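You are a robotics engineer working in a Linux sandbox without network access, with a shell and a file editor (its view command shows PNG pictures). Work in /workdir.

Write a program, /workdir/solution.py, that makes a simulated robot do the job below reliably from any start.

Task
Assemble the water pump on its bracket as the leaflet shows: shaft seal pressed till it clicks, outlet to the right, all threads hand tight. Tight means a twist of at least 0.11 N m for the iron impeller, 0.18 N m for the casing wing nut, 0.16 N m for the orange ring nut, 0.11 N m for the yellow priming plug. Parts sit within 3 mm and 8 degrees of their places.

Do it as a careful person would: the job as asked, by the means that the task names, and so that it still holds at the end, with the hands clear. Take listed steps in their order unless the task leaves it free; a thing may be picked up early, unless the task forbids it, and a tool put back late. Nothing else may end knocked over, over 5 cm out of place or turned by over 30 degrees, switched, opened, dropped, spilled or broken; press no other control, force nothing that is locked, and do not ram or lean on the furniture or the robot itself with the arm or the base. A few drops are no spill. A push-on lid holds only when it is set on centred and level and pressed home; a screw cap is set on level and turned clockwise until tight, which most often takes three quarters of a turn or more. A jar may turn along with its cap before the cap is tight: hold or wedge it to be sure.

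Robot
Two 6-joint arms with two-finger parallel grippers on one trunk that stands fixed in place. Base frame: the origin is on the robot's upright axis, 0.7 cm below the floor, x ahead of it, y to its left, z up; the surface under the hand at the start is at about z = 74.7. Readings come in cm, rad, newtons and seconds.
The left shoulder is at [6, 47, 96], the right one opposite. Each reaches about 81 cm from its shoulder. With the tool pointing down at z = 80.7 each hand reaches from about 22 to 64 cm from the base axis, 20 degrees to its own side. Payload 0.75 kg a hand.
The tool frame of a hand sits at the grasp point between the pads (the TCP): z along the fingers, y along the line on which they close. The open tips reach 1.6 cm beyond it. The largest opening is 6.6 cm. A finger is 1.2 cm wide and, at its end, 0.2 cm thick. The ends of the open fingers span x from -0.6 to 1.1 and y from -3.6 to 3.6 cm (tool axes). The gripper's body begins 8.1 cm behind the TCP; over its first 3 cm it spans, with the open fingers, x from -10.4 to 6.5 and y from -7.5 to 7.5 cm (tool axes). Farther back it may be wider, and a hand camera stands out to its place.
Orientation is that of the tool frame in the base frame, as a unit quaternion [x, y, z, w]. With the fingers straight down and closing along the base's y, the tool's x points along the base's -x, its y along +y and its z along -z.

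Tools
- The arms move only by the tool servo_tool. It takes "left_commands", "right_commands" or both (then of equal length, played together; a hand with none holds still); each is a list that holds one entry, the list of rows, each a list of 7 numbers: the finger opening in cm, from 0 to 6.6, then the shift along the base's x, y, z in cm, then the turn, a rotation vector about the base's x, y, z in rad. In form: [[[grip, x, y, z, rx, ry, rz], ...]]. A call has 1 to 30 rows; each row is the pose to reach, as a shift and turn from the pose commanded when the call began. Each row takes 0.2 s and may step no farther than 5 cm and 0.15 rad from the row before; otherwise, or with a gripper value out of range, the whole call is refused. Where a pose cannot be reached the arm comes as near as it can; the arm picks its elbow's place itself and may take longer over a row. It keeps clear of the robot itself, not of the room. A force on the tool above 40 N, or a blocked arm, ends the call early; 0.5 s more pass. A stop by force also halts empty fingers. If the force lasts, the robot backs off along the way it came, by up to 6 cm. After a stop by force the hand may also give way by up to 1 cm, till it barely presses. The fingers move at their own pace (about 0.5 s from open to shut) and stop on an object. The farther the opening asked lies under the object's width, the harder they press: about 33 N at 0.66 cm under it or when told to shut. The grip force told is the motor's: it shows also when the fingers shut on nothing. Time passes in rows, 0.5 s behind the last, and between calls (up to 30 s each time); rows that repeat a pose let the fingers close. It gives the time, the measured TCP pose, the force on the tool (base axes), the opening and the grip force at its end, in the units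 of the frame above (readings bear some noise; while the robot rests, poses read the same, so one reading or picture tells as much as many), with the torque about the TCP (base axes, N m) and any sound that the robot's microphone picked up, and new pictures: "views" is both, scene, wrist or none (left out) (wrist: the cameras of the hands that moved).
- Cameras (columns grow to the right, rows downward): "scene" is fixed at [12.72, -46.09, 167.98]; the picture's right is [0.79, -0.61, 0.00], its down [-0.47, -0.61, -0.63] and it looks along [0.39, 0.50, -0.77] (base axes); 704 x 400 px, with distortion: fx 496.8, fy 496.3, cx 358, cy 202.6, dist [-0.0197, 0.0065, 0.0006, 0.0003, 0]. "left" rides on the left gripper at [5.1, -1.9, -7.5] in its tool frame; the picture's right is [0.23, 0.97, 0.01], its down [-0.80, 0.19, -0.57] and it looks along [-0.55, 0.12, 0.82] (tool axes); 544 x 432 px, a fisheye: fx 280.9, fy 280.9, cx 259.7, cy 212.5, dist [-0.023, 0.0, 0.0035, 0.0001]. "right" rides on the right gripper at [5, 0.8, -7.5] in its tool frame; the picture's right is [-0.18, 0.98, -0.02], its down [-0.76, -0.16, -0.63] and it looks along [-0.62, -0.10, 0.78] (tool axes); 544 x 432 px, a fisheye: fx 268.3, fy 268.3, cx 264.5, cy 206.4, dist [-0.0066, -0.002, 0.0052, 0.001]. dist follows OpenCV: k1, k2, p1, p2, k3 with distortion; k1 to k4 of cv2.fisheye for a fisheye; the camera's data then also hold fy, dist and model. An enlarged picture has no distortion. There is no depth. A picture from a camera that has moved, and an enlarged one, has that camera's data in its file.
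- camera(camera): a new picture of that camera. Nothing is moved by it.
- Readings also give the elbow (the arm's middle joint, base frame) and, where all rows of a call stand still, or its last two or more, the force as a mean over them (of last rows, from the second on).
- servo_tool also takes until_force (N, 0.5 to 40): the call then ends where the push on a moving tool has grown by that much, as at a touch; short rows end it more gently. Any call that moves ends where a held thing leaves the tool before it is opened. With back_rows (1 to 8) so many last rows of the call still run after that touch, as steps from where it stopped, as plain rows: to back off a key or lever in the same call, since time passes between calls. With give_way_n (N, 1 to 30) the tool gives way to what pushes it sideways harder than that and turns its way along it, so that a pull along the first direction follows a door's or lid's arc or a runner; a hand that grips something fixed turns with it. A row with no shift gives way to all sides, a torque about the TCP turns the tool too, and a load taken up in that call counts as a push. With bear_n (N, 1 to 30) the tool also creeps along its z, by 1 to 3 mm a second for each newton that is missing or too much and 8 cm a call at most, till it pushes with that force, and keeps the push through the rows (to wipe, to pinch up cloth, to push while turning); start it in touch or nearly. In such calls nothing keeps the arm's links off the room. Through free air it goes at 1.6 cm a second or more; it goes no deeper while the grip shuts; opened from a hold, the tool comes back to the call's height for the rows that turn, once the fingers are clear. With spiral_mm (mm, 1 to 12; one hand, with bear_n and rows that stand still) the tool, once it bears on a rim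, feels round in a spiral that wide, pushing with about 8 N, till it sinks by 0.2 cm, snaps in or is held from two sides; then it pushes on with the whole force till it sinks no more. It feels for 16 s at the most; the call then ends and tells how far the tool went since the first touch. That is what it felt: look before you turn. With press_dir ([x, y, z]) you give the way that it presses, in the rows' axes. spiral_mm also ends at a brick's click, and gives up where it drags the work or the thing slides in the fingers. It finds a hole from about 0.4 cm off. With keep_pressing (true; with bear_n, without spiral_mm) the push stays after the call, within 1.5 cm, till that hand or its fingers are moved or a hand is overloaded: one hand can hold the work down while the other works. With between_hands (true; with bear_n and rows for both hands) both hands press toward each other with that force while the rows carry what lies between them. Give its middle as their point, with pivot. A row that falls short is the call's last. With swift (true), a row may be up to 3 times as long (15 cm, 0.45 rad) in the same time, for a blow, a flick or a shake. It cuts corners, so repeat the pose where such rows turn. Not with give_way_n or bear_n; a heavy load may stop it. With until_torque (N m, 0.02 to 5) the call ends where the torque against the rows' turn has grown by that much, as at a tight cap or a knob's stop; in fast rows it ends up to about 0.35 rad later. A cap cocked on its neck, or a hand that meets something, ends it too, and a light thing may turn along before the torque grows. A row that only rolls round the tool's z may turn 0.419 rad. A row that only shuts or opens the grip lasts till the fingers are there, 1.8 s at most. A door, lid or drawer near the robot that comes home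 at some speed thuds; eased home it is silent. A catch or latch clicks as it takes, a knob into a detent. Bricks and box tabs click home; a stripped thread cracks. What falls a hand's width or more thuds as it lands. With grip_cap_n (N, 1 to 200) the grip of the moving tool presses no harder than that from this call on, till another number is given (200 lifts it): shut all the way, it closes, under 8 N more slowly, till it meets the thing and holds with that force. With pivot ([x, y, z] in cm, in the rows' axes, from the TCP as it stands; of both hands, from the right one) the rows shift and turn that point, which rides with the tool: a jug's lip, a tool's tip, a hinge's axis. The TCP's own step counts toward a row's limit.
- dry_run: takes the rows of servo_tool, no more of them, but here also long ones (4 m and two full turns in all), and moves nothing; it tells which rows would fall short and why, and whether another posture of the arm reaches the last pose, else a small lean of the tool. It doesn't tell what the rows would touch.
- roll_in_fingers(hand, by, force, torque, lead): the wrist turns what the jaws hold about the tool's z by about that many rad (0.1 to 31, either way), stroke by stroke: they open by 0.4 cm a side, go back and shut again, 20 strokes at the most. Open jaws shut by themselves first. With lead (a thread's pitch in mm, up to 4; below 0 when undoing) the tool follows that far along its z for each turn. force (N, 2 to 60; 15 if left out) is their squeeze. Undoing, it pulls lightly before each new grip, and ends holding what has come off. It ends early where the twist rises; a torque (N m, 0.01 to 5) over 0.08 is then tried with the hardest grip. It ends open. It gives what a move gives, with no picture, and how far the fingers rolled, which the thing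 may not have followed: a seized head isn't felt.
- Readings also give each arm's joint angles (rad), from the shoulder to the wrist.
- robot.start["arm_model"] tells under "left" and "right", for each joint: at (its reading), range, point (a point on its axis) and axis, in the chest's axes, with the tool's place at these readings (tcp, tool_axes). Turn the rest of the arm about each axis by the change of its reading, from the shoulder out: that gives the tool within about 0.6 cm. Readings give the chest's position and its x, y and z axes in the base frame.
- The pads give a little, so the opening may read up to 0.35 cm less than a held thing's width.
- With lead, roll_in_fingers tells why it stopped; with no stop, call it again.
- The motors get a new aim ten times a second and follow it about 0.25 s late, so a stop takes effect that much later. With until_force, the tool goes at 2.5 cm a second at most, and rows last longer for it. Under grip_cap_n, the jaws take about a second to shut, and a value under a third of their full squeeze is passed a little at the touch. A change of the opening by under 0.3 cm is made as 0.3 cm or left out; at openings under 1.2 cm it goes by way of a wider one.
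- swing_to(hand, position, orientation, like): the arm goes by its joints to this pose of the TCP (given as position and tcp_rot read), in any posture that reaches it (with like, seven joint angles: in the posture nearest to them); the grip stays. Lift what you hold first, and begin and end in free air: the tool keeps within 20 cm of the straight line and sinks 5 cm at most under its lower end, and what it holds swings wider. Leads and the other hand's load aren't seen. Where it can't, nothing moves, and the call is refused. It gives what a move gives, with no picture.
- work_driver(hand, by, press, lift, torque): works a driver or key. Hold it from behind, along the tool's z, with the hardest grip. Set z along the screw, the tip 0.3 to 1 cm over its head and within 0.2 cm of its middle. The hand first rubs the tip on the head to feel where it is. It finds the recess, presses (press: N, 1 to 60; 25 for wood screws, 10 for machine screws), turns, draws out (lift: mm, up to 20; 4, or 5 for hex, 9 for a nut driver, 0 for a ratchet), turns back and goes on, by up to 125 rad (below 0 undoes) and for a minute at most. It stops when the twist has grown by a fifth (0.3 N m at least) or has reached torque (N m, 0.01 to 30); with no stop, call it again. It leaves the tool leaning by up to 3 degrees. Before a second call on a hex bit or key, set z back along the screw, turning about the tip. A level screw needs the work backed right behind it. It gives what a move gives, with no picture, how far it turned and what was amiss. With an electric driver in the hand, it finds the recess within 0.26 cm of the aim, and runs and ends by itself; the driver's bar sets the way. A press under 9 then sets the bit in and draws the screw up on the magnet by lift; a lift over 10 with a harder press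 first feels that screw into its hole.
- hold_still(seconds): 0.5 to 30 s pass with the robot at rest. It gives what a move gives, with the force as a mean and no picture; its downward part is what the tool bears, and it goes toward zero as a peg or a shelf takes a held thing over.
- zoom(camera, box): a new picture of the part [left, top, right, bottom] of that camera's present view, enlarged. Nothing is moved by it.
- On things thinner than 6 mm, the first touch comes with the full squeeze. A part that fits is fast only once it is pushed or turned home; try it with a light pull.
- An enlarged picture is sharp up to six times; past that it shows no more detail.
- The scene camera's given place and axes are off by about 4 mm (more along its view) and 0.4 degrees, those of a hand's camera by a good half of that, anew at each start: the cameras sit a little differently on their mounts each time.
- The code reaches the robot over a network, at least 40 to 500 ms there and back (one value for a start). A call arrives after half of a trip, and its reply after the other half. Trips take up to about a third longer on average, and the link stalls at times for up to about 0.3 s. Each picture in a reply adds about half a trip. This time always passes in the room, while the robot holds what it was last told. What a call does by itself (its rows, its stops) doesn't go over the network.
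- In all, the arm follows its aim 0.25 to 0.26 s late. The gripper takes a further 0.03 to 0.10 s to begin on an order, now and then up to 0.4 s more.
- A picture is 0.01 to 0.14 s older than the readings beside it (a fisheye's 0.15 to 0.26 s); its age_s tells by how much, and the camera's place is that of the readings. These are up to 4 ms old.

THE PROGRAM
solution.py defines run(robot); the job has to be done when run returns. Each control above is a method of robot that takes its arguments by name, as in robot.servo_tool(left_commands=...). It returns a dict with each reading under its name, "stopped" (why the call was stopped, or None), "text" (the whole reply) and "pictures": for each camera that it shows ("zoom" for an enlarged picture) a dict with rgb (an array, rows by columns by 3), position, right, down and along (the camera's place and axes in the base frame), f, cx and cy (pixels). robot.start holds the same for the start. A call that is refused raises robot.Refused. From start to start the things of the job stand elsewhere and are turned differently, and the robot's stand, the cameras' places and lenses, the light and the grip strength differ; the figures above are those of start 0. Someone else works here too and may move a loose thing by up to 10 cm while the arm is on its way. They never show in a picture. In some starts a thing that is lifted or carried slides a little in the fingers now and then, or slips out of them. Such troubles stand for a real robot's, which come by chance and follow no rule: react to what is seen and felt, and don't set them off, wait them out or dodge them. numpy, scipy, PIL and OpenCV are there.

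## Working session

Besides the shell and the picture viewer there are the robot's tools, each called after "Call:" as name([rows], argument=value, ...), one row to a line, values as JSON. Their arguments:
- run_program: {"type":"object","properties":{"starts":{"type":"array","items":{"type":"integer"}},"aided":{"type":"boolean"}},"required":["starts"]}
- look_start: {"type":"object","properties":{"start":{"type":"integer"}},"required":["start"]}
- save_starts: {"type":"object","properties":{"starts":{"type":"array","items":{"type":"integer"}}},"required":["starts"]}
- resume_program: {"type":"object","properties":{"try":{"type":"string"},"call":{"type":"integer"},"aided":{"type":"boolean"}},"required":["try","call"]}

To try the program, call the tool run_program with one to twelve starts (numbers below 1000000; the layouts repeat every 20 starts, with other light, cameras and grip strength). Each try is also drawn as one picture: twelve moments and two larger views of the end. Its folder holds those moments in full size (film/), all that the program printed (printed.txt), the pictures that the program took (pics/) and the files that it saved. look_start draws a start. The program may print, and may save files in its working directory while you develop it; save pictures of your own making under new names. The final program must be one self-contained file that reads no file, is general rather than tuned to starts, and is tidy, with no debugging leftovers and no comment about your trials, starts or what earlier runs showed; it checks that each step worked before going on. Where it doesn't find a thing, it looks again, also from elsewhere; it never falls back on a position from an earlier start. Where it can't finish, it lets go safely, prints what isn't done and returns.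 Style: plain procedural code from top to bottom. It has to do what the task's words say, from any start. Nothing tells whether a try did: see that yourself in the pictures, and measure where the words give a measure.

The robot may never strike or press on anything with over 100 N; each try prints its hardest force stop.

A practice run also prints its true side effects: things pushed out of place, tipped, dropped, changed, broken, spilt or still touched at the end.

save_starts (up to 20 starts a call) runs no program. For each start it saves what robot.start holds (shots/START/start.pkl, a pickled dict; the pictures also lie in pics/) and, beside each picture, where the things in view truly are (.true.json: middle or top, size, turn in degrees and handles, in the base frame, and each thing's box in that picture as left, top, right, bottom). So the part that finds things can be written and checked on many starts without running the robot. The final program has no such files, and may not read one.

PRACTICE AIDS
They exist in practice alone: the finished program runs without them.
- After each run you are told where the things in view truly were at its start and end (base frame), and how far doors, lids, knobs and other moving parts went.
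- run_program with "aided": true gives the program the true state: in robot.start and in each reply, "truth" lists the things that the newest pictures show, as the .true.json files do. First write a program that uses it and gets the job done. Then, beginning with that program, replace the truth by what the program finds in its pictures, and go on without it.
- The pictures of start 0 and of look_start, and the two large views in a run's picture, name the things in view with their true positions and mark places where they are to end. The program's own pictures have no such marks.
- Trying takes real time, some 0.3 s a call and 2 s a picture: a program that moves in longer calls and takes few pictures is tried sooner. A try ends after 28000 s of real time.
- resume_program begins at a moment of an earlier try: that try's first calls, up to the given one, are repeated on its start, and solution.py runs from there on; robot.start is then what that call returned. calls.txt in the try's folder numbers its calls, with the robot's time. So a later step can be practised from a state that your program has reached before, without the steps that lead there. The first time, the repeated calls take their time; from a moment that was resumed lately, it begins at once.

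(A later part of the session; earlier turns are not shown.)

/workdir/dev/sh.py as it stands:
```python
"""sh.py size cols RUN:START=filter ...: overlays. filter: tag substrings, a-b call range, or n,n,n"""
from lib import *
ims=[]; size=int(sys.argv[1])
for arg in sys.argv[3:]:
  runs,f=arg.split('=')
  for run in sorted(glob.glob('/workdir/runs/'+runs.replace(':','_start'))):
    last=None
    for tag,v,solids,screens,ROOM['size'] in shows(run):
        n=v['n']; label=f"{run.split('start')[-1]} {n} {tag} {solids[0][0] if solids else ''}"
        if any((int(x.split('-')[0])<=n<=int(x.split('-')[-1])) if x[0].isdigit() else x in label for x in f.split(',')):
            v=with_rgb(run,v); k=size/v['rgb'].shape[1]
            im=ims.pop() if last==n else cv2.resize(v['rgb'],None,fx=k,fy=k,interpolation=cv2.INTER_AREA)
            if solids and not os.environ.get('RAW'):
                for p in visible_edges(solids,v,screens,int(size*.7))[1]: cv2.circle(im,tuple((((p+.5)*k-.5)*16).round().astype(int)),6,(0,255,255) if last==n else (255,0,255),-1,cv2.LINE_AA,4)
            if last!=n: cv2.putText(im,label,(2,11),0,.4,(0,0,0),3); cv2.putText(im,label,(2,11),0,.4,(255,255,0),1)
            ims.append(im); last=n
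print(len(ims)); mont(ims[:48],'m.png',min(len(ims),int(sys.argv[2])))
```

```bash
cd /workdir/dev; cat src/35_find.py src/38_search.py
```

```text
# ---------------------------------------------------------------- finding things on the bench

CELL = 0.15
MAP_X, MAP_Y = 18 + CELL * np.arange(468), -66 + CELL * np.arange(852)


# per kind: its colour as tone() gives it, its circles as radius and height, and the tilts at which it can lie (degrees)
LOOKS = {
    "bracket": ((0, 0, 0), [(5.5, 3.2), (4.2, 3.5)], [], 0.5),
    "casing": ((-0.41, 0.5, -0.47), [(4.9, 3.7), (1.58, 6.73)], [30, 100, 150], 0.55),
    "diffuser": ((0.01, -0.01, 0.19), [(4.1, 3.1), (1.19, 4.97)], [20, 90, 147], 0.5),
    "gasket": ((0.06, -0.06, -0.7), [(4.6, 0.2), (5.2, 0.2)], [8], 0.55),
    "impeller": ((0.02, 0.04, -0.5), [(3.35, 0.3), (0.88, 2.5)], [15, 155], 0.57),
    "ring nut": ((0.34, -0.44, -0.16), [(2.55, 2), (1.27, 2.1)], [180, 15, 90], 0.55),
    "neck ring": ((0.53, -0.13, -0.38), [(1.6, 0.55), (2.22, 0.55)], [15], 0.6),
    "hose tail": ((-0.02, 0.06, -0.17), [(1.97, 0.3), (0.85, 4.38), (1.15, 4.3)], [180, 20, 100], 0.6),
    "valve": ((0.08, -0.08, -0.72), [(1.98, 1), (0.75, 2.2)], [180, 20, 50, 135], 0.6),
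    "washer": ((-0.2, -0.36, 0.04), [(0.68, 0.2), (1.1, 0.2)], [25], 0.6),
    "seal": ((0.08, -0.05, -0.76), [(1.22, 1.16), (0.62, 1.16)], [180, 25, 90], 0.58),
    "plug": ((0.16, -0.71, -0.16), [(1.1, 1.1)], [90, 63, 120, 180], 0.4),
    "shim": ((0.16, -0.42, -0.08), [(1.115, 0.15), (0.615, 0.15)], [25], 0.56),
    "wing nut": ((0.12, -0.23, -0.5), [(0.6, 0.8), (0.315, 0.87)], [180, 36, 98], 0.43),
}


def tone(view, rgb):
    """Red and blue against green, and brightness, as logarithms and against the colour of the bracket."""
    return np.log(rgb + np.float32(8)) @ np.float32([[1, 0, 0], [-1, -1, 1], [0, 1, 0]]) - ARM[view["camera"]]["cast"]


def laid_flat(view):
    """The picture laid onto the bench and weighted: its edges' direction (two channels) and strength, its tone, and 1."""
    if "flat" in view:
        return view["flat"]
    ground = np.stack(np.broadcast_arrays(MAP_X[1::3, None], MAP_Y[1::3], ROOM["bench"]), -1)
    coarse = np.dstack([project(view, ground), np.clip(2.5 * unit(view["pose"][:3, 3] - ground)[..., 2] - 1.05, 0, 1)])
    columns, rows, steep = cv2.split(cv2.resize(coarse.astype(np.float32), None, fx=3, fy=3))
    flat, colour = (cv2.remap(image, columns, rows, cv2.INTER_LINEAR, borderMode=cv2.BORDER_REPLICATE)
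                    for image in (softened(dict(view)), tone(view, view["rgb"])))
    dx, dy = cv2.Scharr(flat, -1, 0, 1) / 32, cv2.Scharr(flat, -1, 1, 0) / 32
    even, odd = (cv2.transform(term, np.ones((1, 3))) for term in (dx * dx - dy * dy, 2 * dx * dy))
    power = np.hypot(even, odd) + 0.05 ** 2
    weight = 100 * cv2.remap(ARM[view["camera"]]["clear"], columns, rows, cv2.INTER_NEAREST) * steep
    channels = cv2.merge([even / power, odd / power, 1 - 0.05 ** 2 / power, *cv2.split(colour), np.ones_like(power)])
    left, top, width, height = cv2.boundingRect((weight > 0).astype(np.uint8))
    flat = np.clip(np.round(channels * weight[..., None]), -127, 127)[top:top + height + 1, left:left + width + 1]
    return view.setdefault("flat", (flat.astype(np.int8), (left, top)))


def layer_of(views, height):
    """The mean of the views' channels, each moved to where it shows things of that height over the bench."""
    total = np.zeros((len(MAP_X), len(MAP_Y), 7), np.int16)
    for view in views:
        channels, corner = laid_flat(view)
        eye = view["pose"][:3, 3] - [MAP_X[0], MAP_Y[0], ROOM["bench"]]
        share = height / eye[2]
        if share < 0.7:
            warp = np.c_[np.eye(2) * (1 - share), np.multiply(corner, 1 - share) + share * eye[1::-1] / CELL]
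            total += cv2.warpAffine(channels.astype(np.int16), warp, total.shape[1::-1])
    return np.moveaxis(total / (total[..., 6:] + np.float32(20)), 2, 0).astype(np.float16)


def smoothed(channel, width):
    return cv2.GaussianBlur(channel.astype(np.float32), (0, 0), width / CELL)


def roundness(layer, radius):
    """For each cell, how well the layer's edges run round it at that radius."""
    reach = int(1.1 * radius / CELL) + 3
    x, y = np.mgrid[-reach:reach + 1, -reach:reach + 1] * CELL
    band = np.exp(-0.5 * ((np.hypot(x, y) - radius) / (0.07 + 0.015 * radius)) ** 2)
    return np.maximum(0, sum(cv2.filter2D(channel.astype(np.float32), -1, band * wave(2 * np.arctan2(y, x)) / band.sum())
                             for channel, wave in zip(layer, (np.cos, np.sin))))


def lumpiness(layer, radius):
    """For each cell, how many more edges of mixed directions the layer has within that radius than farther out."""
    inner, outer = (smoothed(layer[2], width) - np.hypot(smoothed(layer[0], width), smoothed(layer[1], width))
                    for width in (0.5 * radius, 1.2 * radius))
    return np.maximum(0, inner - outer)


def colour_misfit(kind, tones, near=False):
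    """How far the tones are from the kind's own, which is deeper and darker close under the hand."""
    colour = np.float32(LOOKS[kind][0]) * np.float32([1 + near / 4, 1 + near / 4, 1]) - np.float32([0, 0, near / 3])
    spread = np.float32([0.06, 0.2 if kind in ("shim", "wing nut") else 0.08, 0.2]) + 0.2 * abs(colour)
    return np.sum(((tones - colour) / spread) ** 2, -1)


def likely_places(kind, layer_at, upright, count):
    """Where the middle of a thing of the kind may be, the likeliest place first."""
    circles, shape = np.multiply(LOOKS[kind][1], ROOM["size"]), solid(kind)
    feet = np.array([0] if kind == "bracket" else [0, 0.5, 1, 1.75])
    radius = norm(shape["high"] - shape["low"]) / 3
    if upright:
        scores = [np.prod([roundness(layer_at(round(4 * (foot + z))), r) for r, z in circles], 0) ** (1 / len(circles))
                  for foot in feet]
    else:
        scores = [lumpiness(layer_at(round(4 * (foot + 0.6 * radius))), radius) for foot in feet[:3]]
    match = np.exp(-0.5 * colour_misfit(kind, np.dstack(layer_at(round(4 * circles[0, 1]) + 1)[3:6])))
    best = np.max(scores, 0) * (0.05 + smoothed(match, radius / 2)) ** (0.3 if upright else 0.8)
    cells = np.argwhere(best == ndimage.maximum_filter(best, 15))
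    return [np.array([MAP_X[i], MAP_Y[j], ROOM["bench"] + feet[np.argmax([score[i, j] for score in scores])] + shape["high"][2] / 2])
            for i, j in cells[np.argsort(-best[tuple(cells.T)])[:count]]]


def views_of(point, radius, views, count=5):
    """Cuttings around the point from the views that show it best, the best one last."""
    chosen = []
    for view in views:
        column, row = project(view, point).astype(int)
        offset = view["pose"][:3, 3] - point
        if in_picture(view, point) and ARM[view["camera"]]["clear"][row, column]:
            half = int(1.3 * radius * view["f"] / norm(offset)) + 16
            left, top = max(column - half, 0), max(row - half, 0)
            cutting = dict(view, rgb=view["rgb"][top:row + half, left:column + half], cx=view["cx"] - left, cy=view["cy"] - top)
            free = radius > 4 or in_sight(point[None], view["pose"][:3, 3], assembly())[0]
            chosen.append((free + offset[2] / norm(offset) ** 2.5, cutting))
    return [cutting for _, cutting in sorted(chosen, key=itemgetter(0))[-count:]]


def colour_of(kind, pose, views, screens=()):
    """The median tone that the views show on the solid."""
    samples = [np.zeros((1, 3))]
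    for view in views:
        points = skin_of(kind, pose)
        points = points[in_picture(view, points)]
        points = points[in_sight(points, view["pose"][:3, 3], [(kind, pose), *screens, *hands_in(view)])]
        columns, rows = project(view, points).round().astype(int).T
        samples.append(tone(view, view["rgb"][rows, columns]))
    return np.median(np.vstack(samples), axis=0).astype(np.float32)


def ways_to_lie(kind, tilts, middle):
    """Poses with those tilts, in every direction that makes a difference, around the middle."""
    winged = kind in ("wing nut", "plug")
    turns = np.arange(0, np.pi, np.pi / 8) if winged else np.arange(0, 2 * np.pi, np.pi / 15) if kind == "casing" else [0]
    poses = np.vstack([
        spin(1, np.radians(tilt)) @ spin(2, turns) if tilt % 180 == 0 else
        (spin(2, np.arange(12) * np.pi / 6)[:, None] @ spin(1, np.radians(tilt)) @ spin(2, turns[::4])).reshape(-1, 4, 4)
        for tilt in tilts])
    return frame(shift=middle) @ poses @ frame(shift=-middle_of(kind, np.eye(4)))


def recognise(kind, guesses, views, reach, screens, turn=0.2, tries=2):
    """The best pose near the guesses, and how much better than a doubtful likeness the thing there is (in shape and colour)."""
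    pose, support = locate(kind, guesses, views, reach, turn, screens, tries)
    near = views[0].get("model") != "fisheye"
    return pose, support - LOOKS[kind][3] - 0.01 * colour_misfit(kind, colour_of(kind, pose, views, screens * near), near)


def raised_edges(views):
    """Points on edges above the bench: each view's edges take the height at which the other views agree most."""
    rays = []
    for number, view in enumerate(views):
        channels, corner = laid_flat(view)
        cells = np.argwhere((channels[..., 6] > 30) & (channels[..., 2] > 0.55 * channels[..., 6]))[::2]
        eye, ground = view["pose"][:3, 3] - [MAP_X[0], MAP_Y[0], ROOM["bench"]], cells + corner[::-1]
        direction = unit(channels[tuple(cells.T)][:, :2].astype(float))
        rays.append(np.c_[ground, (eye[:2] / CELL - ground) / eye[2], direction, np.full(len(cells), number)].astype(np.float32))
    ground, slope, direction, number = np.split(np.vstack(rays), [2, 4, 6], axis=1)
    best, heights = np.full(len(ground), 0.25), np.zeros((len(ground), 1))
    for height in np.arange(0, 12, 0.35, dtype=np.float32):
        rows, columns = np.round(ground + height * slope).astype(int).T
        even, odd, share = layer_of(views, height)[[0, 1, 6]][:, rows, columns].astype(np.float32)
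        seen = 0.2 * share / (1.001 - share)
        score = ((even * direction[:, 0] + odd * direction[:, 1]) * (seen + 0.2) - 0.8) / (seen + 0.5) * (1 - 0.015 * height)
        heights[score > best] = height
        best = np.maximum(best, score)
    voxel = np.array([0.45, 0.45, 0.7])
    cells = np.round(np.c_[(ground + heights * slope) * CELL, heights + 0.1] / voxel)
    cells, votes = np.unique(np.unique(np.c_[cells, number][cells[:, 2] > 0], axis=0)[:, :3], axis=0, return_counts=True)
    return cells[votes >= 3] * voxel + [MAP_X[0], MAP_Y[0], ROOM["bench"] - 0.2]


def map_obstacles():
    """Keep what stands on the bench and is no part of the kit, as columns of points."""
    bench, points = ROOM["bench"], ROOM["edges"]
    for kind, pose in standing():
        points = points[distance_to(kind, pose, points) > (1.5 if kind in ("bracket", "casing") else 0.9)]
    points = points[KDTree(points).query(points, 4)[0][:, -1] < 1.2]
    tall = ROOM["spots"][ROOM["spots"][:, 2] > bench + 10]
    tall = tall[KDTree(tall).query(tall, 3)[0][:, -1] < 6]
    points = np.vstack([points, *(tall + 2 * step for step in np.vstack([np.eye(3), -np.eye(3)]))])
    points = np.vstack([points[points[:, 2] > bench + drop] - drop * UP for drop in np.arange(0.5, 10, 0.7)])
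    ROOM["obstacles"] = KDTree(points[norm((points - BODY["bracket"]["pose"][:3, 3])[:, :2], axis=1) > 7.5])


def measure_bracket(place, overviews):
    """Set the bracket's pose and the kit's size, and bring both arms and both cameras' colours to agree on it."""
    guesses = frame(np.outer(np.arange(-1, 1.01, 0.08), UP), place * [1, 1, 0] + (ROOM["bench"] + 3.25) * UP)
    pose, support = locate("bracket", guesses, views_of(place, 10, overviews), [0.4, 0.4, 0.4])
    if support < 0.4:
        raise Setback("the bracket is not in sight")
    BODY["bracket"] = dict(kind="bracket", pose=pose, hand=None, mounted=True)
    views = {hand: [] for hand in HANDS}
    for hand in HANDS:
        for angle in heading(hand, place) + np.array([-1.1, 0, 1.1]):
            views[hand].append(look_at(pose[:3, 3] + 1.5 * UP, 8, [hand], np.array([-np.cos(angle), -np.sin(angle), 1.3])))
            overviews.append(snapshot(hand))
    for _ in range(3):
        moves, _, growths = zip(*(fit([("bracket", pose)], views[hand], [0.01, 0.01, 0.03, 0.3, 0.3, 0.3], blurs=(6, 3, 1.5, 1),
                                      growth=0.03) for hand in HANDS))
        seen = np.array(moves) @ pose
        pose = nudged(pose, twist_between(pose, seen).mean(0))
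        ROOM["size"] *= 1 + np.mean(growths)
    BODY["bracket"]["pose"] = frame(UP * yaw_of(pose), pose[:3, 3])
    for hand, own in zip(HANDS, seen):
        ARM[hand]["cast"] = colour_of("bracket", own, views[hand])
        ARM[hand]["base"] = shifted(ARM[hand]["base"], (pose - own)[:3, 3])
        say(hand, 'reg', twist_between(own, BODY["bracket"]["pose"]) * [57, 57, 57, 10, 10, 10], np.array(growths) * 100)
    for view in overviews:
        view.pop("flat", None)


def radius_of(kind):
    return norm(solid(kind)["high"] - solid(kind)["low"]) / 2.4


def usual_tilts(kind):
    return LOOKS[kind][2][:2] if kind == "plug" else [0]


def inspect(name, pose, looks=1):
    """Look closely, from up to that many sides, at what may be the part; if it is, note its pose."""
    kind, wish = kind_of(name), None
    middle = middle_of(kind, pose)
    guesses = np.concatenate([[pose], ways_to_lie(kind, usual_tilts(kind), middle)[:30 * (kind != "casing")]])
    for _ in range(looks):
        view = look_at(middle, radius_of(kind) + 1.2, wish=wish)
        pose, likeness = recognise(kind, guesses, [view], [0.7, 0.7, 0.25], standing(name))
        say('inspect', name, pose[:3, 3] - UP * ROOM['bench'], 'tilt', np.degrees(tilt_of(pose)), likeness); show('inspect', view, [(kind, pose)], standing(name))
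        if likeness > -0.06:
            BODY[name] = dict(kind=kind, pose=pose, hand=None, mounted=False)
            return True
        wish = carry_points(spin(2, 2.1), view["pose"][:3, 3] - middle)
    return False


def kind_of(name):
    return name.rstrip(" 123")


def places_on_pump(name, views):
    """Where on the pump the part may have come to rest: on its own guide, or where the views show its colour."""
    kind = kind_of(name)
    places = list(middle_of(kind, seats_of(name)[0]) + np.outer(np.arange(0.3, SEATS[kind].entry + 0.8, 1.1), UP))
    points = np.vstack([skin_of(*piece) for piece in assembly()]) + (0.2 + solid(kind)["high"][2] / 3) * UP
    points = points[np.min([distance_to(*piece, points) for piece in assembly()], 0) > 0.15]
    matches, sightings = np.zeros(len(points)), np.ones(len(points))
    for view in views_of(places[0], 12, views, 10):
        seen = in_picture(view, points) & in_sight(points, view["pose"][:3, 3], [*assembly(), *hands_in(view)])
        columns, rows = project(view, points[seen]).round().astype(int).T
        matches[seen] += np.exp(-0.5 * colour_misfit(kind, tone(view, view["rgb"][rows, columns])))
        sightings += seen
    for _ in range(3):
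        places.append(points[np.argmax(matches / sightings)])
        matches[norm(points - places[-1], axis=1) < radius_of(kind) + 1] = 0
    return places


def search(name, views, places, thorough):
    """Go through the places where the views may show the part until a close look bears one out."""
    kind, doubtful = kind_of(name), []
    tilts = sorted({*usual_tilts(kind), *LOOKS[kind][2] * thorough})
    for place in places:
        cuttings = views_of(place, radius_of(kind) + 1.5, views)
        if not cuttings:
            continue
        pose, likeness = recognise(kind, ways_to_lie(kind, tilts, place), cuttings, [1.2, 1.2, 0.7], assembly())
        if likeness > -0.06 and not taken(name, middle_of(kind, pose), thorough):
            if likeness < 0.06:
                doubtful.append((-likeness, pose))
            elif inspect(name, pose, 3):
                return True
    return any(inspect(name, pose, 1 + thorough) for _, pose in sorted(doubtful, key=itemgetter(0))[:3])


def taken(name, place, thorough):
    """Whether a known thing rules out that the part has its middle at that place."""
    seat = middle_of(kind_of(name), seats_of(name)[0])
    if thorough and norm(place[:2] - seat[:2]) < 1.5 and place[2] > seat[2] - 0.4:
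        return False
    return any(distance_to(other, pose, place) < 0.05 if other in ("bracket", "gasket") or thorough and radius_of(other) > 3
               else norm((place - middle_of(other, pose)) * [1, 1, 0.5]) < solid(other)["high"][0] for other, pose in standing())


def places_on_bench(name, layer_at, thorough):
    """The ten likeliest places for the part at which no known thing stands."""
    kind, places = kind_of(name), []
    orders = [False, True] if kind in WINGED else [True, False][:1 + thorough]
    for place in np.stack([likely_places(kind, layer_at, upright, 40) for upright in orders], 1).reshape(-1, 3):
        if not taken(name, place, thorough) and all(norm(place - other) > 0.8 for other in places):
            places.append(place)
    return places[:10]


def layers_of(views):
    return lru_cache(10)(lambda quarters: layer_of(views, quarters / 4))


def take_stock():
    """Calibrate both arms on pictures of the bench, then find the bracket, the parts and the obstacles."""
    park("right")
    views = survey("left") + survey("right")
    calibrate(views)
    ROOM["obstacles"] = KDTree(ROOM["spots"])
    measure_bracket(likely_places("bracket", layers_of(views), True, 1)[0], views)
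    ROOM["edges"] = raised_edges(views)
    map_obstacles()
    layer_at = layers_of(views)
    for thorough in (False, True):
        for name in sorted(set(ORDER) - set(BODY), key=lambda name: (list(LOOKS).index(kind_of(name)), name)):
            search(name, views, places_on_bench(name, layer_at, thorough), thorough)
    map_obstacles()
```

```bash
cd /workdir/dev; cat src/25_fit.py; cat devtail.py; cat e10.py
```

```text
# ---------------------------------------------------------------- fitting solids to pictures

def edges_of(solids, eye):
    points, spans = [], []
    for kind, pose in solids:
        size = size_of(kind)
        for piece in SHAPES[kind][:1 if kind == "finger" else None]:
            middle, span = piece_edges(piece, carry_points(inv(pose), eye) / size)
            points.append(carry_points(pose, size * middle))
            spans.append(size * span @ pose[:3, :3].T)
    return np.vstack(points), np.vstack(spans)


def in_picture(view, points):
    pixels = project(view, points)
    inside = np.all((pixels > 4) & (pixels < np.subtract(view["rgb"].shape[1::-1], 5)), axis=-1)
    return inside & (unit(points - view["pose"][:3, 3]) @ view["pose"][:3, 2] > 0.55)


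def hands_in(view):
    return [piece for tool, gap in view["grippers"].values() for piece in gripper_solids(tool, gap)]


def visible_edges(solids, view, screens=(), count=600):
    """Evenly spread points on the edges that the view shows, their pixels and their normals there."""
    eye = view["pose"][:3, 3]
    points, spans = edges_of(solids, eye)
    pixels = project(view, points)
    spans = project(view, points + spans / 2) - project(view, points - spans / 2)
    length = np.cumsum(norm(spans, axis=1) * in_picture(view, points))
    chosen = np.flatnonzero(np.diff(length // max(2.0, length[-1] / count), prepend=0))
    chosen = chosen[in_sight(points[chosen], eye, [*solids, *screens, *hands_in(view)])]
    return points[chosen], pixels[chosen], unit(spans[chosen, ::-1] * [1, -1]), chosen


def softened(view):
    """The picture on a scale on which dark and light things have about equal contrast."""
    if "soft" not in view:
        blur = 0.6 if view.get("model") == "fisheye" else 0.9
        view["soft"] = cv2.GaussianBlur(np.log(view["rgb"].astype(np.float32) + 40), (0, 0), blur)
    return view["soft"]


def edge_peaks(view, pixels, normals, reach):
    """Strength (0 to 1) and exact offset of the edges met along each normal, pixel by pixel."""
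    steps = np.arange(-reach - 2, reach + 3)
    line = pixels[:, None] + steps[:, None] * normals[:, None]
    rows = [cv2.remap(softened(view), (line + side * normals[:, None, ::-1] * [1, -1]).astype(np.float32), None,
                      cv2.INTER_LINEAR, borderMode=cv2.BORDER_REPLICATE) for side in (-1.5, 0, 1.5)]
    mean = sum(rows) / 3
    across = norm(mean[:, 2:] - mean[:, :-2], axis=2) / 2
    along = norm(rows[2] - rows[0], axis=2)[:, 2:-2] / 3
    before, here, after = across[:, :-2], across[:, 1:-1], across[:, 2:]
    clean = np.maximum(here - 1.5 * along - 0.004, 0) * ((here > before) & (here >= after))
    return clean / (clean + 0.02), steps[2:-2] + np.clip((after - before) / (4 * here - 2 * before - 2 * after + 1e-9), -0.5, 0.5)


def pixel_slopes(view, points):
    return (project(view, points + 0.01 * np.eye(3)[:, None]) - project(view, points)) / 0.01


def edge_slopes(view, points, normals, centre):
    """Pixels along the normals for a turn about the centre, a shift, and a growth."""
    by_shift = np.sum(pixel_slopes(view, points) * normals, 2).T
    return np.c_[np.cross(points - centre, by_shift), by_shift, np.sum((points - centre) * by_shift, 1)]


def pulled_to_edges(strength, offset, expected, blur):
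    """For each model point the offset of the edges near where it is expected, and how sure that is."""
    vote = strength * np.exp(-0.5 * ((offset - expected[..., None]) / blur) ** 2)
    total = vote.sum(-1)
    return (vote * offset).sum(-1) / (total + 1e-9), total / (total + 0.25)


def middle_of(kind, pose):
    return carry_points(pose, size_of(kind) * UP * (solid(kind)["low"] + solid(kind)["high"]) / 2)


def fit(solids, views, spread, screens=(), blurs=(4, 2, 1.2), growth=1e-6, wobble=0.0015):
    """Move the solids as one until their edges lie on those of the pictures.

    spread is how far they may turn about and shift along x, y and z; wobble is each picture's own error.
    Returns the move, the share of the edges that were found, and by how much the solids seem larger.
    """
    centre = middle_of(*solids[0])
    spread = np.r_[spread, growth, np.repeat([wobble * view["f"] * (len(views) > 1) for view in views], 2)] + 1e-6
    state = np.zeros(len(spread))
    move, support = np.eye(4), 0.0
    for blur in blurs:
        found = []
        for number, view in enumerate(views):
            points, pixels, normals, _ = visible_edges([(kind, move @ pose) for kind, pose in solids], view, screens)
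            if len(points) > 10:
                slopes = np.zeros((len(points), len(state)))
                slopes[:, :7] = edge_slopes(view, points, normals, centre + state[3:6])
                slopes[:, 7 + 2 * number:9 + 2 * number] = normals
                pixels += normals * (slopes[:, 6:] @ state[6:])[:, None]
                found.append((slopes, *edge_peaks(view, pixels, normals, int(3 * blur + 3))))
        if not found:
            return move, 0.0, 0.0
        slopes, strength, offset = map(np.vstack, zip(*found))
        change = np.zeros(len(state))
        for _ in range(10):
            target, sure = pulled_to_edges(strength, offset, slopes @ change, blur)
            weighted = slopes.T * sure / (4 * blur ** 2)
            change = np.linalg.solve(weighted @ slopes + np.diag(spread ** -2), weighted @ target - state / spread ** 2)
        state += change
        move, support = frame(state[:3], centre + state[3:6]) @ frame(shift=-centre), sure.mean()
    return move, support, state[6]


def edge_energy(view, shrink):
    """For each of eight directions, how much more of an edge each pixel is than its surroundings."""
    maps = view.setdefault("energy", {})
    if shrink not in maps:
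        small = cv2.resize(softened(view), None, fx=1 / shrink, fy=1 / shrink, interpolation=cv2.INTER_AREA)
        dx, dy = cv2.Scharr(small, -1, 1, 0) / 32, cv2.Scharr(small, -1, 0, 1) / 32
        slopes = [norm(dx * np.cos(angle) + dy * np.sin(angle), axis=2) for angle in np.arange(8, dtype=np.float32) * np.pi / 8]
        clean = np.maximum(slopes - np.roll(slopes, 4, 0) - 0.006, 0)
        maps[shrink] = np.array([np.pad(cv2.GaussianBlur(edge, (0, 0), 0.7) - cv2.GaussianBlur(edge, (0, 0), 5), 1)
                                 for edge in clean / (clean + 0.06)], np.float16)
    return maps[shrink]


def best_shift(solids, views, reach, screens=()):
    """The shift within reach (along x, y and z) at which the solids' edges meet the most edges, and its score."""
    centre = middle_of(*solids[0])
    step = max(0.08, (np.prod(np.add(reach, 0.05)) / 1000) ** (1 / 3))
    shifts = np.column_stack(combinations(*[np.linspace(-far, far, 2 * round(far / step) + 1) * (far > step / 2) for far in reach]))
    shifts = shifts.astype(np.float32)
    scores, count = np.zeros(len(shifts)), 20
    for view in views:
        points, pixels, normals, _ = visible_edges(solids, view, screens, 300)
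        shrink = 2 ** int(np.clip(np.log2(1.4 * step * view["f"] / norm(centre - view["pose"][:3, 3])), 0, 3))
        energy = edge_energy(view, shrink)
        slopes = np.array([*pixel_slopes(view, points), pixels + 0.5 + shrink], np.float32) / shrink
        columns, rows = (np.clip(np.insert(shifts, 3, 1, 1) @ slopes[..., axis], 0, energy.shape[2 - axis] - 1).astype(np.int16)
                         for axis in (0, 1))
        direction = np.round(np.arctan2(normals[:, 1], normals[:, 0]) * 8 / np.pi).astype(int) % 8
        scores += energy[direction, rows, columns].sum(1, np.float32)
        count += len(pixels)
    scores *= 1 - 0.05 * np.sum((shifts / np.add(reach, 0.05)) ** 2, 1)
    return shifts[scores.argmax()], scores.max() / count


def locate(kind, guesses, views, reach, turn=0.05, screens=(), tries=2):
    """The best pose of a solid near any of the guessed ones, and the share of its edges that the views show there."""
    rough = [(*best_shift([(kind, guess)], views[-3:], reach, screens), guess) for guess in np.reshape(guesses, (-1, 4, 4))]
    results = []
    for shift, _, guess in sorted(rough, key=itemgetter(1))[-tries:]:
        move, support, _ = fit([(kind, shifted(guess, shift))], views, np.r_[np.ones(3) * turn, np.minimum(reach, 0.5)], screens)
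        results.append((move @ shifted(guess, shift), support))
    return max(results, key=itemgetter(1))


# ---------------------------------------------------------------- dev only
import pickle, time, traceback, sys, os, resource, copy
np.set_printoptions(precision=2, suppress=True, linewidth=170)
DEV = dict(n=0, t0=time.time(), log=None, truth={}, pics=0)
_command = command
def command(name, **arguments):
    reply = _command(name, **arguments)
    DEV['n'] += 1
    DEV['pics'] += len(reply.get('pictures') or {})
    if reply.get('truth'): DEV['truth'] = reply['truth']
    if DEV['log']:
        slim = {k: v for k, v in reply.items() if k != 'pictures'}
        slim['pictures'] = {c: {a: b for a, b in p.items() if a != 'rgb'} for c, p in (reply.get('pictures') or {}).items()}
        pickle.dump((DEV['n'], name, arguments, slim), DEV['log']); DEV['log'].flush()
    return reply
def say(*a):
    line = ' '.join(f'{x:.2f}' if isinstance(x, float) else str(x) for x in a)
    if DEV.get('out'):
        DEV['out'].write(f"[{DEV['n']} c{time.process_time():.0f}] {line}\n"); DEV['out'].flush()
    else: print(line)
def pack(v):
    return dict({k: x for k, x in v.items() if k not in ('rgb', 'soft', 'energy', 'flat')}, jpg=cv2.imencode('.png', v['rgb'])[1])
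_run = run
def run(robot):
    DEV['log'] = open('log.pkl', 'wb'); DEV['out'] = open('out.txt', 'w'); DEV['truth'] = robot.start.get('truth')
    pickle.dump(robot.start, DEV['log'])
    try:
        experiment(robot)
    except BaseException:
        say(traceback.format_exc()); print(traceback.format_exc()[-400:])
    print(f"real {time.time()-DEV['t0']:.0f} cpu {time.process_time():.0f} pics {DEV['pics']} mem {resource.getrusage(0).ru_maxrss//1024}")

def draw(v, solids, screens=(), col=(255, 0, 255), im=None, count=1200):
    im = v['rgb'].copy() if im is None else im
    for p in visible_edges(solids, v, screens, count)[1]: cv2.circle(im, tuple((p * 16).round().astype(int)), 10, col, -1, cv2.LINE_AA, 4)
    return im
KINDS={'brass shim':'shim','cream diffuser':'diffuser','red neck ring':'neck ring','check valve':'valve','grey hose tail':'hose tail','green plug washer':'washer','shaft seal':'seal','iron impeller':'impeller','orange ring nut':'ring nut','large casing gasket':'gasket','blue pump casing':'casing','casing wing nut':'wing nut','yellow priming plug':'plug'}

_as_view = as_view
def as_view(camera, picture): return dict(_as_view(camera, picture), n=DEV['n'])
def slim(v): return {k: x for k, x in v.items() if k not in ('rgb', 'soft', 'energy', 'flat')}
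def show(tag, view, solids, screens=()):
    if DEV['log']:
        with open('shows.pkl', 'ab') as f: pickle.dump((tag, slim(view), solids, screens, ROOM['size']), f)
def dump(tag):
    R = dict(ROOM, views=[slim(v) for v in ROOM.get('views', [])])
    pickle.dump((ARM, R, BODY, DEV['n']), open(f"state_{DEV['n']}.pkl", 'wb')); say('STATE', tag)
def restore(robot, path):
    A, R, B, DEV['n'] = pickle.load(open(path, 'rb')); ARM.update(A); ROOM.update(R); BODY.clear(); BODY.update(B); LINK.update(robot=robot, readings=robot.start, heard="")
def tail(r): return ' | '.join(l[:130] for l in r['text'].split('\n') if (l.startswith(('heard', 'stopped', 'note')) or ':' not in l[:24]) and 'joints allow' not in l)
def true_of(word): return [(t['centre'], t.get('turn'), t.get('size')) for t in (DEV['truth'] or []) if word in t['name']]
def near_truth(body):
    T = [t for t in (DEV['truth'] or []) if KINDS.get(t['name']) == body['kind']]
    t = min(T, key=lambda t: norm(body['pose'][:3, 3] - t['centre']), default=None)
    return (t['centre'], t.get('yaw'), t.get('tilt')) if t else ''
def auto_restore(robot, pattern):
    import glob
    def miss(path):
        A = pickle.load(open(path, 'rb'))[0]
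        return sum(norm(A[h]['aim'][:3, 3] - robot.start[h + '_position']) for h in HANDS)
    path = min((p for q in pattern.split() for p in glob.glob('/workdir/runs/' + q.replace(':', '_start').replace('=', '/state_') + '.pkl')), key=miss)
    restore(robot, path); say('restored', path)
def step(f, name):
    if name not in BODY: attempt(find_again, name)
    dump(f'{name} {f.__name__}')
    if not attempt(f, name):
        attempt(free_hands)
        if name in BODY: attempt(look_again, name)
        return False
    return True
def pic(tag, hand, point, r):
    show(tag, close_up(hand, point, r), [])
_attempt = attempt
FAILS = {}
def attempt(step, *arguments):
    try: ok = _attempt(step, *arguments)
    except Exception:
        say('Error', traceback.format_exc()); ok = False
    if not ok and step in (mount, find_again):
        name = arguments[0]; FAILS[name] = FAILS.get(name, 0) + 1
        if FAILS[name] >= 4 and name != 'casing':
            say('SETBACK SKIPPED', name); print('skipped', name); _attempt(free_hands); ORDER.remove(name)
            if name == 'washer': ORDER.remove('plug')
    return ok
def experiment(robot):
    global PATIENCE
    PATIENCE = 4800
    _run(robot)
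```

```bash
cd /workdir/dev; ./lg '024:11' '.' 542-850 190 | head -70
```

```text
== 024_start11
542 SEATED diffuser [-.4 -.4 0 .6 -.7 1.3] ([48.1, 7.6, 80.5], 148.0, 0)
542 STATE neck ring mount
542 plan neck ring .00 ('left', True, ([., 0]), (.7)) .93 
544 sight neck ring [.07 -.6 0 1.63 -.41 -.24] .01
553 sight neck ring [-.22 -.03 0 .03 .09 -.19] -.03
564 at grip [.36 .06 .1 ] 8.40
565 gap .38 .65 4.60
567 watch [7.2 -2.1 0 -.6 -2.4 1. ] -.08 .03
569 watch [-.6 1.4 .2 -1.2 -.2 .3] -.08 sway [.3 -.8 .2] off [1. -1.2 .1 -3.7 -.7 32.3]
573 watch [-.1 .2 0 .1 0 .1] -.09 sway [.4 -1.1 1.1] off [0 .2 .1 -.4 .6 19.7]
581 aligned [1. -.4 .6]
594 down [0 .9 -7.5] [-.1, -1.7, 9.1] ([48.1, 7.5, 83.3], None, None)
595 watch [.3 0 0 .1 0 0 ] -.08 sway [.1 -.8 1. ] off [.2 .2 -.1 .3 -1.1 17.3]
600 watch [-.2 -.1 0 0 0 0 ] -.08 sway [0 -.4 .7] off [-.3 -.7 0 1. 1.3 20.1]
608 aligned [.2 -1.3 -1.8]
623 down [-.6 .1 -7.8] [10.4, -8.7, 8.5] ([48.1, 7.6, 83.4], None, None)
624 watch [.3 -.3 0 0 .1 0 ] -.07 sway [.3 -.8 .6] off [-2.1 -2. 0 .4 .1 18.5]
634 watch [-.2 .2 0 -.1 -.1 -.1] -.09 sway [-.4 -.4 .8] off [-1.5 -1.8 -.1 .9 .4 22.6]
642 aligned [.5 .7 -.3]
651 down [.3 1.2 -7.7] [2.9, -3.7, 8.8] ([48.0, 7.5, 83.4], None, None)
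652 watch [-.2 .1 0 -.1 0 .1] -.08 sway [.1 -1. .9] off [-2. -2.2 0 -.8 -.7 18. ]
654 watch [.3 .2 0 .2 -.1 -.1] -.08 sway [0 -.4 1. ] off [1.2 .7 .1 -1.6 .6 17.2]
662 aligned [.2 -.2 -2.3]
670 down [-.2 .6 -7.5] [6.7, -6.7, 10.9] ([48.1, 7.5, 83.3], None, None)
671 watch [-.2 0 0 -.2 .1 .3] -.08 sway [.3 -.2 .6] off [.7 .5 .1 -.1 -1. 16.9]
675 watch [-.1 -.2 0 .1 0 .1] -.09 sway [.2 -.1 .8] off [-.4 .2 .1 -.4 .9 19.5]
678 aligned [.2 .2 -1.2]
693 down [-.1 .8 -7.3] [9.1, -9.0, 8.9] ([48.1, 7.6, 83.4], None, None)
694 watch [.3 .1 0 0 .1 -.2] -.09 sway [0 -.5 .8] off [-1.4 -1.7 0 .1 -.4 18. ]
701 watch [-.3 -.2 0 -.1 0 -.1] -.10 sway [0 -.3 .8] off [-1.3 -1.4 -.1 -.1 -.2 22.3]
709 aligned [.1 -.5 -1.7]
718 down [-.3 .7 -7.5] [8.3, -7.0, 8.8] ([48.1, 7.6, 83.4], None, None)
719 watch [.4 .2 0 0 -.1 .1] -.09 sway [0 -.2 .5] off [-1.3 -2.2 -.1 .6 -.8 18.2]
721 watch [-.1 0 0 .2 -.1 -.1] -.10 sway [.1 -.6 .8] off [.5 .2 -.1 -1. 1.6 17.3]
728 aligned [-.1 -.1 -2.2]
733 down [-1.2 -.4 -7.8] [3.8, -1.7, 7.9] ([48.2, 7.7, 83.3], None, None)
734 watch [.1 .1 0 -.2 .1 .1] -.08 sway [0 -.5 .6] off [.3 .2 .1 1.1 .6 17.5]
740 watch [-.2 -.2 0 .1 .1 -.1] -.08 sway [-.1 -.1 1. ] off [-.3 0 .2 .4 .9 19.8]
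741 aligned [.2 -.4 -2.1]
755 down [-.1 1. -7.6] [7.3, -8.3, 7.8] ([48.0, 7.5, 83.4], None, None)
756 watch [.1 .1 0 0 -.1 .1] -.08 sway [0 -.7 .8] off [-1.7 -2. -.1 -.3 -.9 18.1]
768 watch [-.1 -.3 0 0 0 -.1] -.09 sway [-.2 -.6 .7] off [-1.6 -1.3 0 -.2 0 22.6]
776 aligned [-.4 .2 -3.3]
783 down [-.9 0 -7.5] [2.5, -3.2, 10.3] ([48.2, 7.6, 83.4], None, None)
784 watch [.5 .2 0 -.1 -.2 .1] -.08 sway [.2 -.4 .5] off [-1.7 -1.7 .1 1.1 .1 18.1]
786 watch [-.2 -.2 0 .1 .1 -.2] -.08 sway [-.4 -.5 .7] off [.2 .9 -.2 0 1.1 17.6]
794 aligned [-.2 .2 -2.1]
799 down [-.7 1.4 -7.9] [6.9, -6.2, 10.8] ([48.0, 7.5, 83.3], None, None)
800 watch [-.5 .4 0 -.1 0 .2] -.10 sway [.6 -1.2 1.2] off [.3 -.3 -.2 -1.2 -.4 16.8]
802 watch [.4 -.2 0 .1 0 0 ] -.10 sway [.2 -.8 .8] off [.6 1. 0 -2.2 .6 18.8]
808 aligned [-.1 0 -2. ]
812 down [-.8 .6 -7.8] [7.7, -7.6, 9.1] ([48.2, 7.4, 83.4], None, None)
813 watch [.1 -.1 0 -.1 -.1 0 ] -.08 sway [.5 -.6 1. ] off [-.1 .3 .1 .8 -1.8 17.4]
819 watch [-.1 .1 0 .1 .1 .1] -.08 sway [.4 -.8 1.1] off [-.5 -.4 -.1 -.1 1. 18.9]
821 aligned [-.3 -.1 -2.8]
840 down [-.4 .2 -7.2] [10.3, -9.1, 7.6] ([48.2, 7.7, 83.4], None, None)
841 watch [.4 -.3 0 .2 .1 -.2] -.08 sway [.5 -.9 1. ] off [-2.1 -1.7 -.1 .8 1. 18.2]
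841 SETBACK the neck ring does not go on
```

```bash
cd /workdir/dev; for s in 17:800-950 3:685-790 18:993-1080 16:1750-1816 19:733-972; do ./lg "024:${s%%:*}" 'plan|gap|down|aligned|SEATED' ${s##*:} 150; done
```

```text
== 024_start17
800 SEATED diffuser [.3 -.3 0 .5 .1 1.2] ([52.5, -2.7, 80.2], 124.0, 0)
800 plan neck ring .00 ('left', True, ([34., 34.]), (.6)) 3.18 
815 gap .36 .62 4.20
830 aligned [.4 .5 -1.7]
834 down [-1.6 .9 -9.2] [5.3, -7.6, 8.9] ([52.7, -3.0, 83.0], None, None)
849 aligned [-.4 -.7 -1.5]
867 down [-1. 1. -8.8] [2.4, -1.7, 14.3] ([52.5, -2.9, 83.0], None, None)
879 aligned [-1.7 .5 -4.4]
887 down [-1.2 .9 -9.7] [10.2, -11.4, 8.4] ([52.5, -3.0, 82.9], None, None)
897 aligned [.4 .3 -1.9]
912 down [-1. .8 -9.1] [5.6, -7.3, 10.4] ([52.5, -3.0, 83.0], None, None)
926 aligned [-2. -1.2 -3. ]
944 down [.8 1.2 -4.8] [-10.3, 9.4, 12.6] ([52.4, -2.9, 82.6], None, None)
948 SEATED neck ring [0 0 0 1.1 1.1 -.6] ([52.5, -2.6, 81.2], None, None)
948 plan casing .00 ('left', True, ([52., 52.]), (3.9)) 2.81 
== 024_start3
685 SEATED diffuser [.2 -.4 0 0 -.1 .6] ([51.5, -19.1, 80.2], 63.0, 0)
685 plan neck ring .00 ('left', False, ([., 0]), (.6)) 4.86 
702 gap .33 .62 3.60
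716 plan neck ring .00 ('right', True, ([1., 0]), (.6)) 1.06 
735 gap .33 .62 3.80
750 aligned [0 .4 -1.4]
757 down [-.5 0 -5.1] [-6.6, -3.9, 8.6] ([51.4, -19.1, 82.9], None, None)
772 aligned [.4 -1. -2.7]
785 down [-.9 -.4 -4.7] [-1.5, -1.1, 7.9] ([51.5, -19.1, 82.9], None, None)
789 SEATED neck ring [1.3 -1.4 0 .4 1.1 -.8] ([51.5, -19.0, 81.2], None, None)
789 plan casing .00 ('right', True, ([34., 34.]), (3.9)) 2.15 
== 024_start18
1007 plan neck ring .00 ('right', True, ([34., 34.]), (.6)) 3.00 
1021 gap .30 .64 2.50
1036 aligned [-.8 -.4 -3.4]
1045 down [-1.1 .4 -7.2] [-6.8, -7.2, 9.9] ([49.9, -8.3, 82.1], None, None)
1057 aligned [.3 .3 -1.9]
1075 down [-2.2 .4 -4.5] [-4.0, -5.8, 12.3] ([50.0, -8.3, 81.9], None, None)
1079 SEATED neck ring [.2 -.5 0 -.9 .1 -.5] ([49.7, -8.5, 80.4], None, None)
1079 plan casing .00 ('left', True, ([46., 46.]), (4.0)) 2.99 
== 024_start16
1766 plan neck ring .00 ('right', True, ([., 0]), (.6)) 2.32 
1787 gap .32 .63 1.70
1802 aligned [-.3 .4 -4.8]
1811 down [-.2 -.3 -1.8] [13.1, 8.9, 9.5] ([53.2, -10.6, 83.5], None, None)
1815 SEATED neck ring [-2.2 -1. 0 .8 -.1 -1. ] ([53.4, -10.6, 81.7], None, None)
== 024_start19
733 SEATED diffuser [.1 -.6 0 .6 .4 .6] ([48.8, -11.0, 79.1], -161.0, 0)
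733 plan neck ring .00 ('left', False, ([., 0]), (.6)) 4.91 
751 gap .35 .64 3.00
766 plan neck ring .00 ('right', True, ([., 0]), (.6)) .97 
785 gap .32 .64 3.40
797 aligned [.2 .2 -1.6]
806 down [-.2 -.7 -5.3] [.4, .0, 15.9] ([48.7, -10.9, 82.0], None, None)
822 aligned [-.6 -1.6 -4.2]
838 down [-1. .5 -5.7] [-7.9, -8.2, 8.6] ([48.8, -11.0, 81.9], None, None)
849 aligned [-.2 .1 -1.9]
866 down [-1.2 -.1 -5.7] [-3.1, -3.9, 8.7] ([48.8, -10.9, 82.0], None, None)
882 aligned [-.2 -.2 -2.3]
902 down [-.4 -.4 -5.5] [10.4, 6.9, 8.3] ([48.8, -10.9, 82.0], None, None)
919 aligned [-.1 -.4 -1.4]
923 down [.3 -.2 -6.2] [7.1, 5.7, 10.4] ([48.7, -11.0, 81.9], None, None)
943 aligned [-.5 .9 -2. ]
951 down [-.5 .1 -5.9] [6.3, 3.8, 9.3] ([48.8, -11.0, 82.0], None, None)
960 aligned [-.2 -.3 -1.3]
967 down [-.3 .9 -4.8] [3.7, 2.0, 12.8] ([48.7, -11.0, 81.9], None, None)
971 SEATED neck ring [-1.2 -1.6 0 .2 1.1 -1.4] ([48.8, -11.0, 80.1], None, None)
```

```bash
cd /workdir/dev; RAW=1 python3 sh.py 420 4 024:11=567,573,595,624 024:6=850-900,watch
```

```text
142
```

```bash
cd /workdir/dev; cat sh.py; RAW=1 python3 sh.py 420 4 024:11=567,573,595,624 024:17=835,868,948 024:19=807
```

```text
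"""sh.py size cols RUN:START=filter ...: overlays. filter: tag substrings, a-b call range, or n,n,n"""
from lib import *
ims=[]; size=int(sys.argv[1])
for arg in sys.argv[3:]:
  runs,f=arg.split('=')
  for run in sorted(glob.glob('/workdir/runs/'+runs.replace(':','_start'))):
    last=None
    for tag,v,solids,screens,ROOM['size'] in shows(run):
        n=v['n']; label=f"{run.split('start')[-1]} {n} {tag} {solids[0][0] if solids else ''}"
        if any((int(x.split('-')[0])<=n<=int(x.split('-')[-1])) if x[0].isdigit() else x in label for x in f.split(',')):
            v=with_rgb(run,v); k=size/v['rgb'].shape[1]
            im=ims.pop() if last==n else cv2.resize(v['rgb'],None,fx=k,fy=k,interpolation=cv2.INTER_AREA)
            if solids and not os.environ.get('RAW'):
                for p in visible_edges(solids,v,screens,int(size*.7))[1]: cv2.circle(im,tuple((((p+.5)*k-.5)*16).round().astype(int)),6,(0,255,255) if last==n else (255,0,255),-1,cv2.LINE_AA,4)
            if last!=n: cv2.putText(im,label,(2,11),0,.4,(0,0,0),3); cv2.putText(im,label,(2,11),0,.4,(255,255,0),1)
            ims.append(im); last=n
print(len(ims)); mont(ims[:48],'m.png',min(len(ims),int(sys.argv[2])))
8
```

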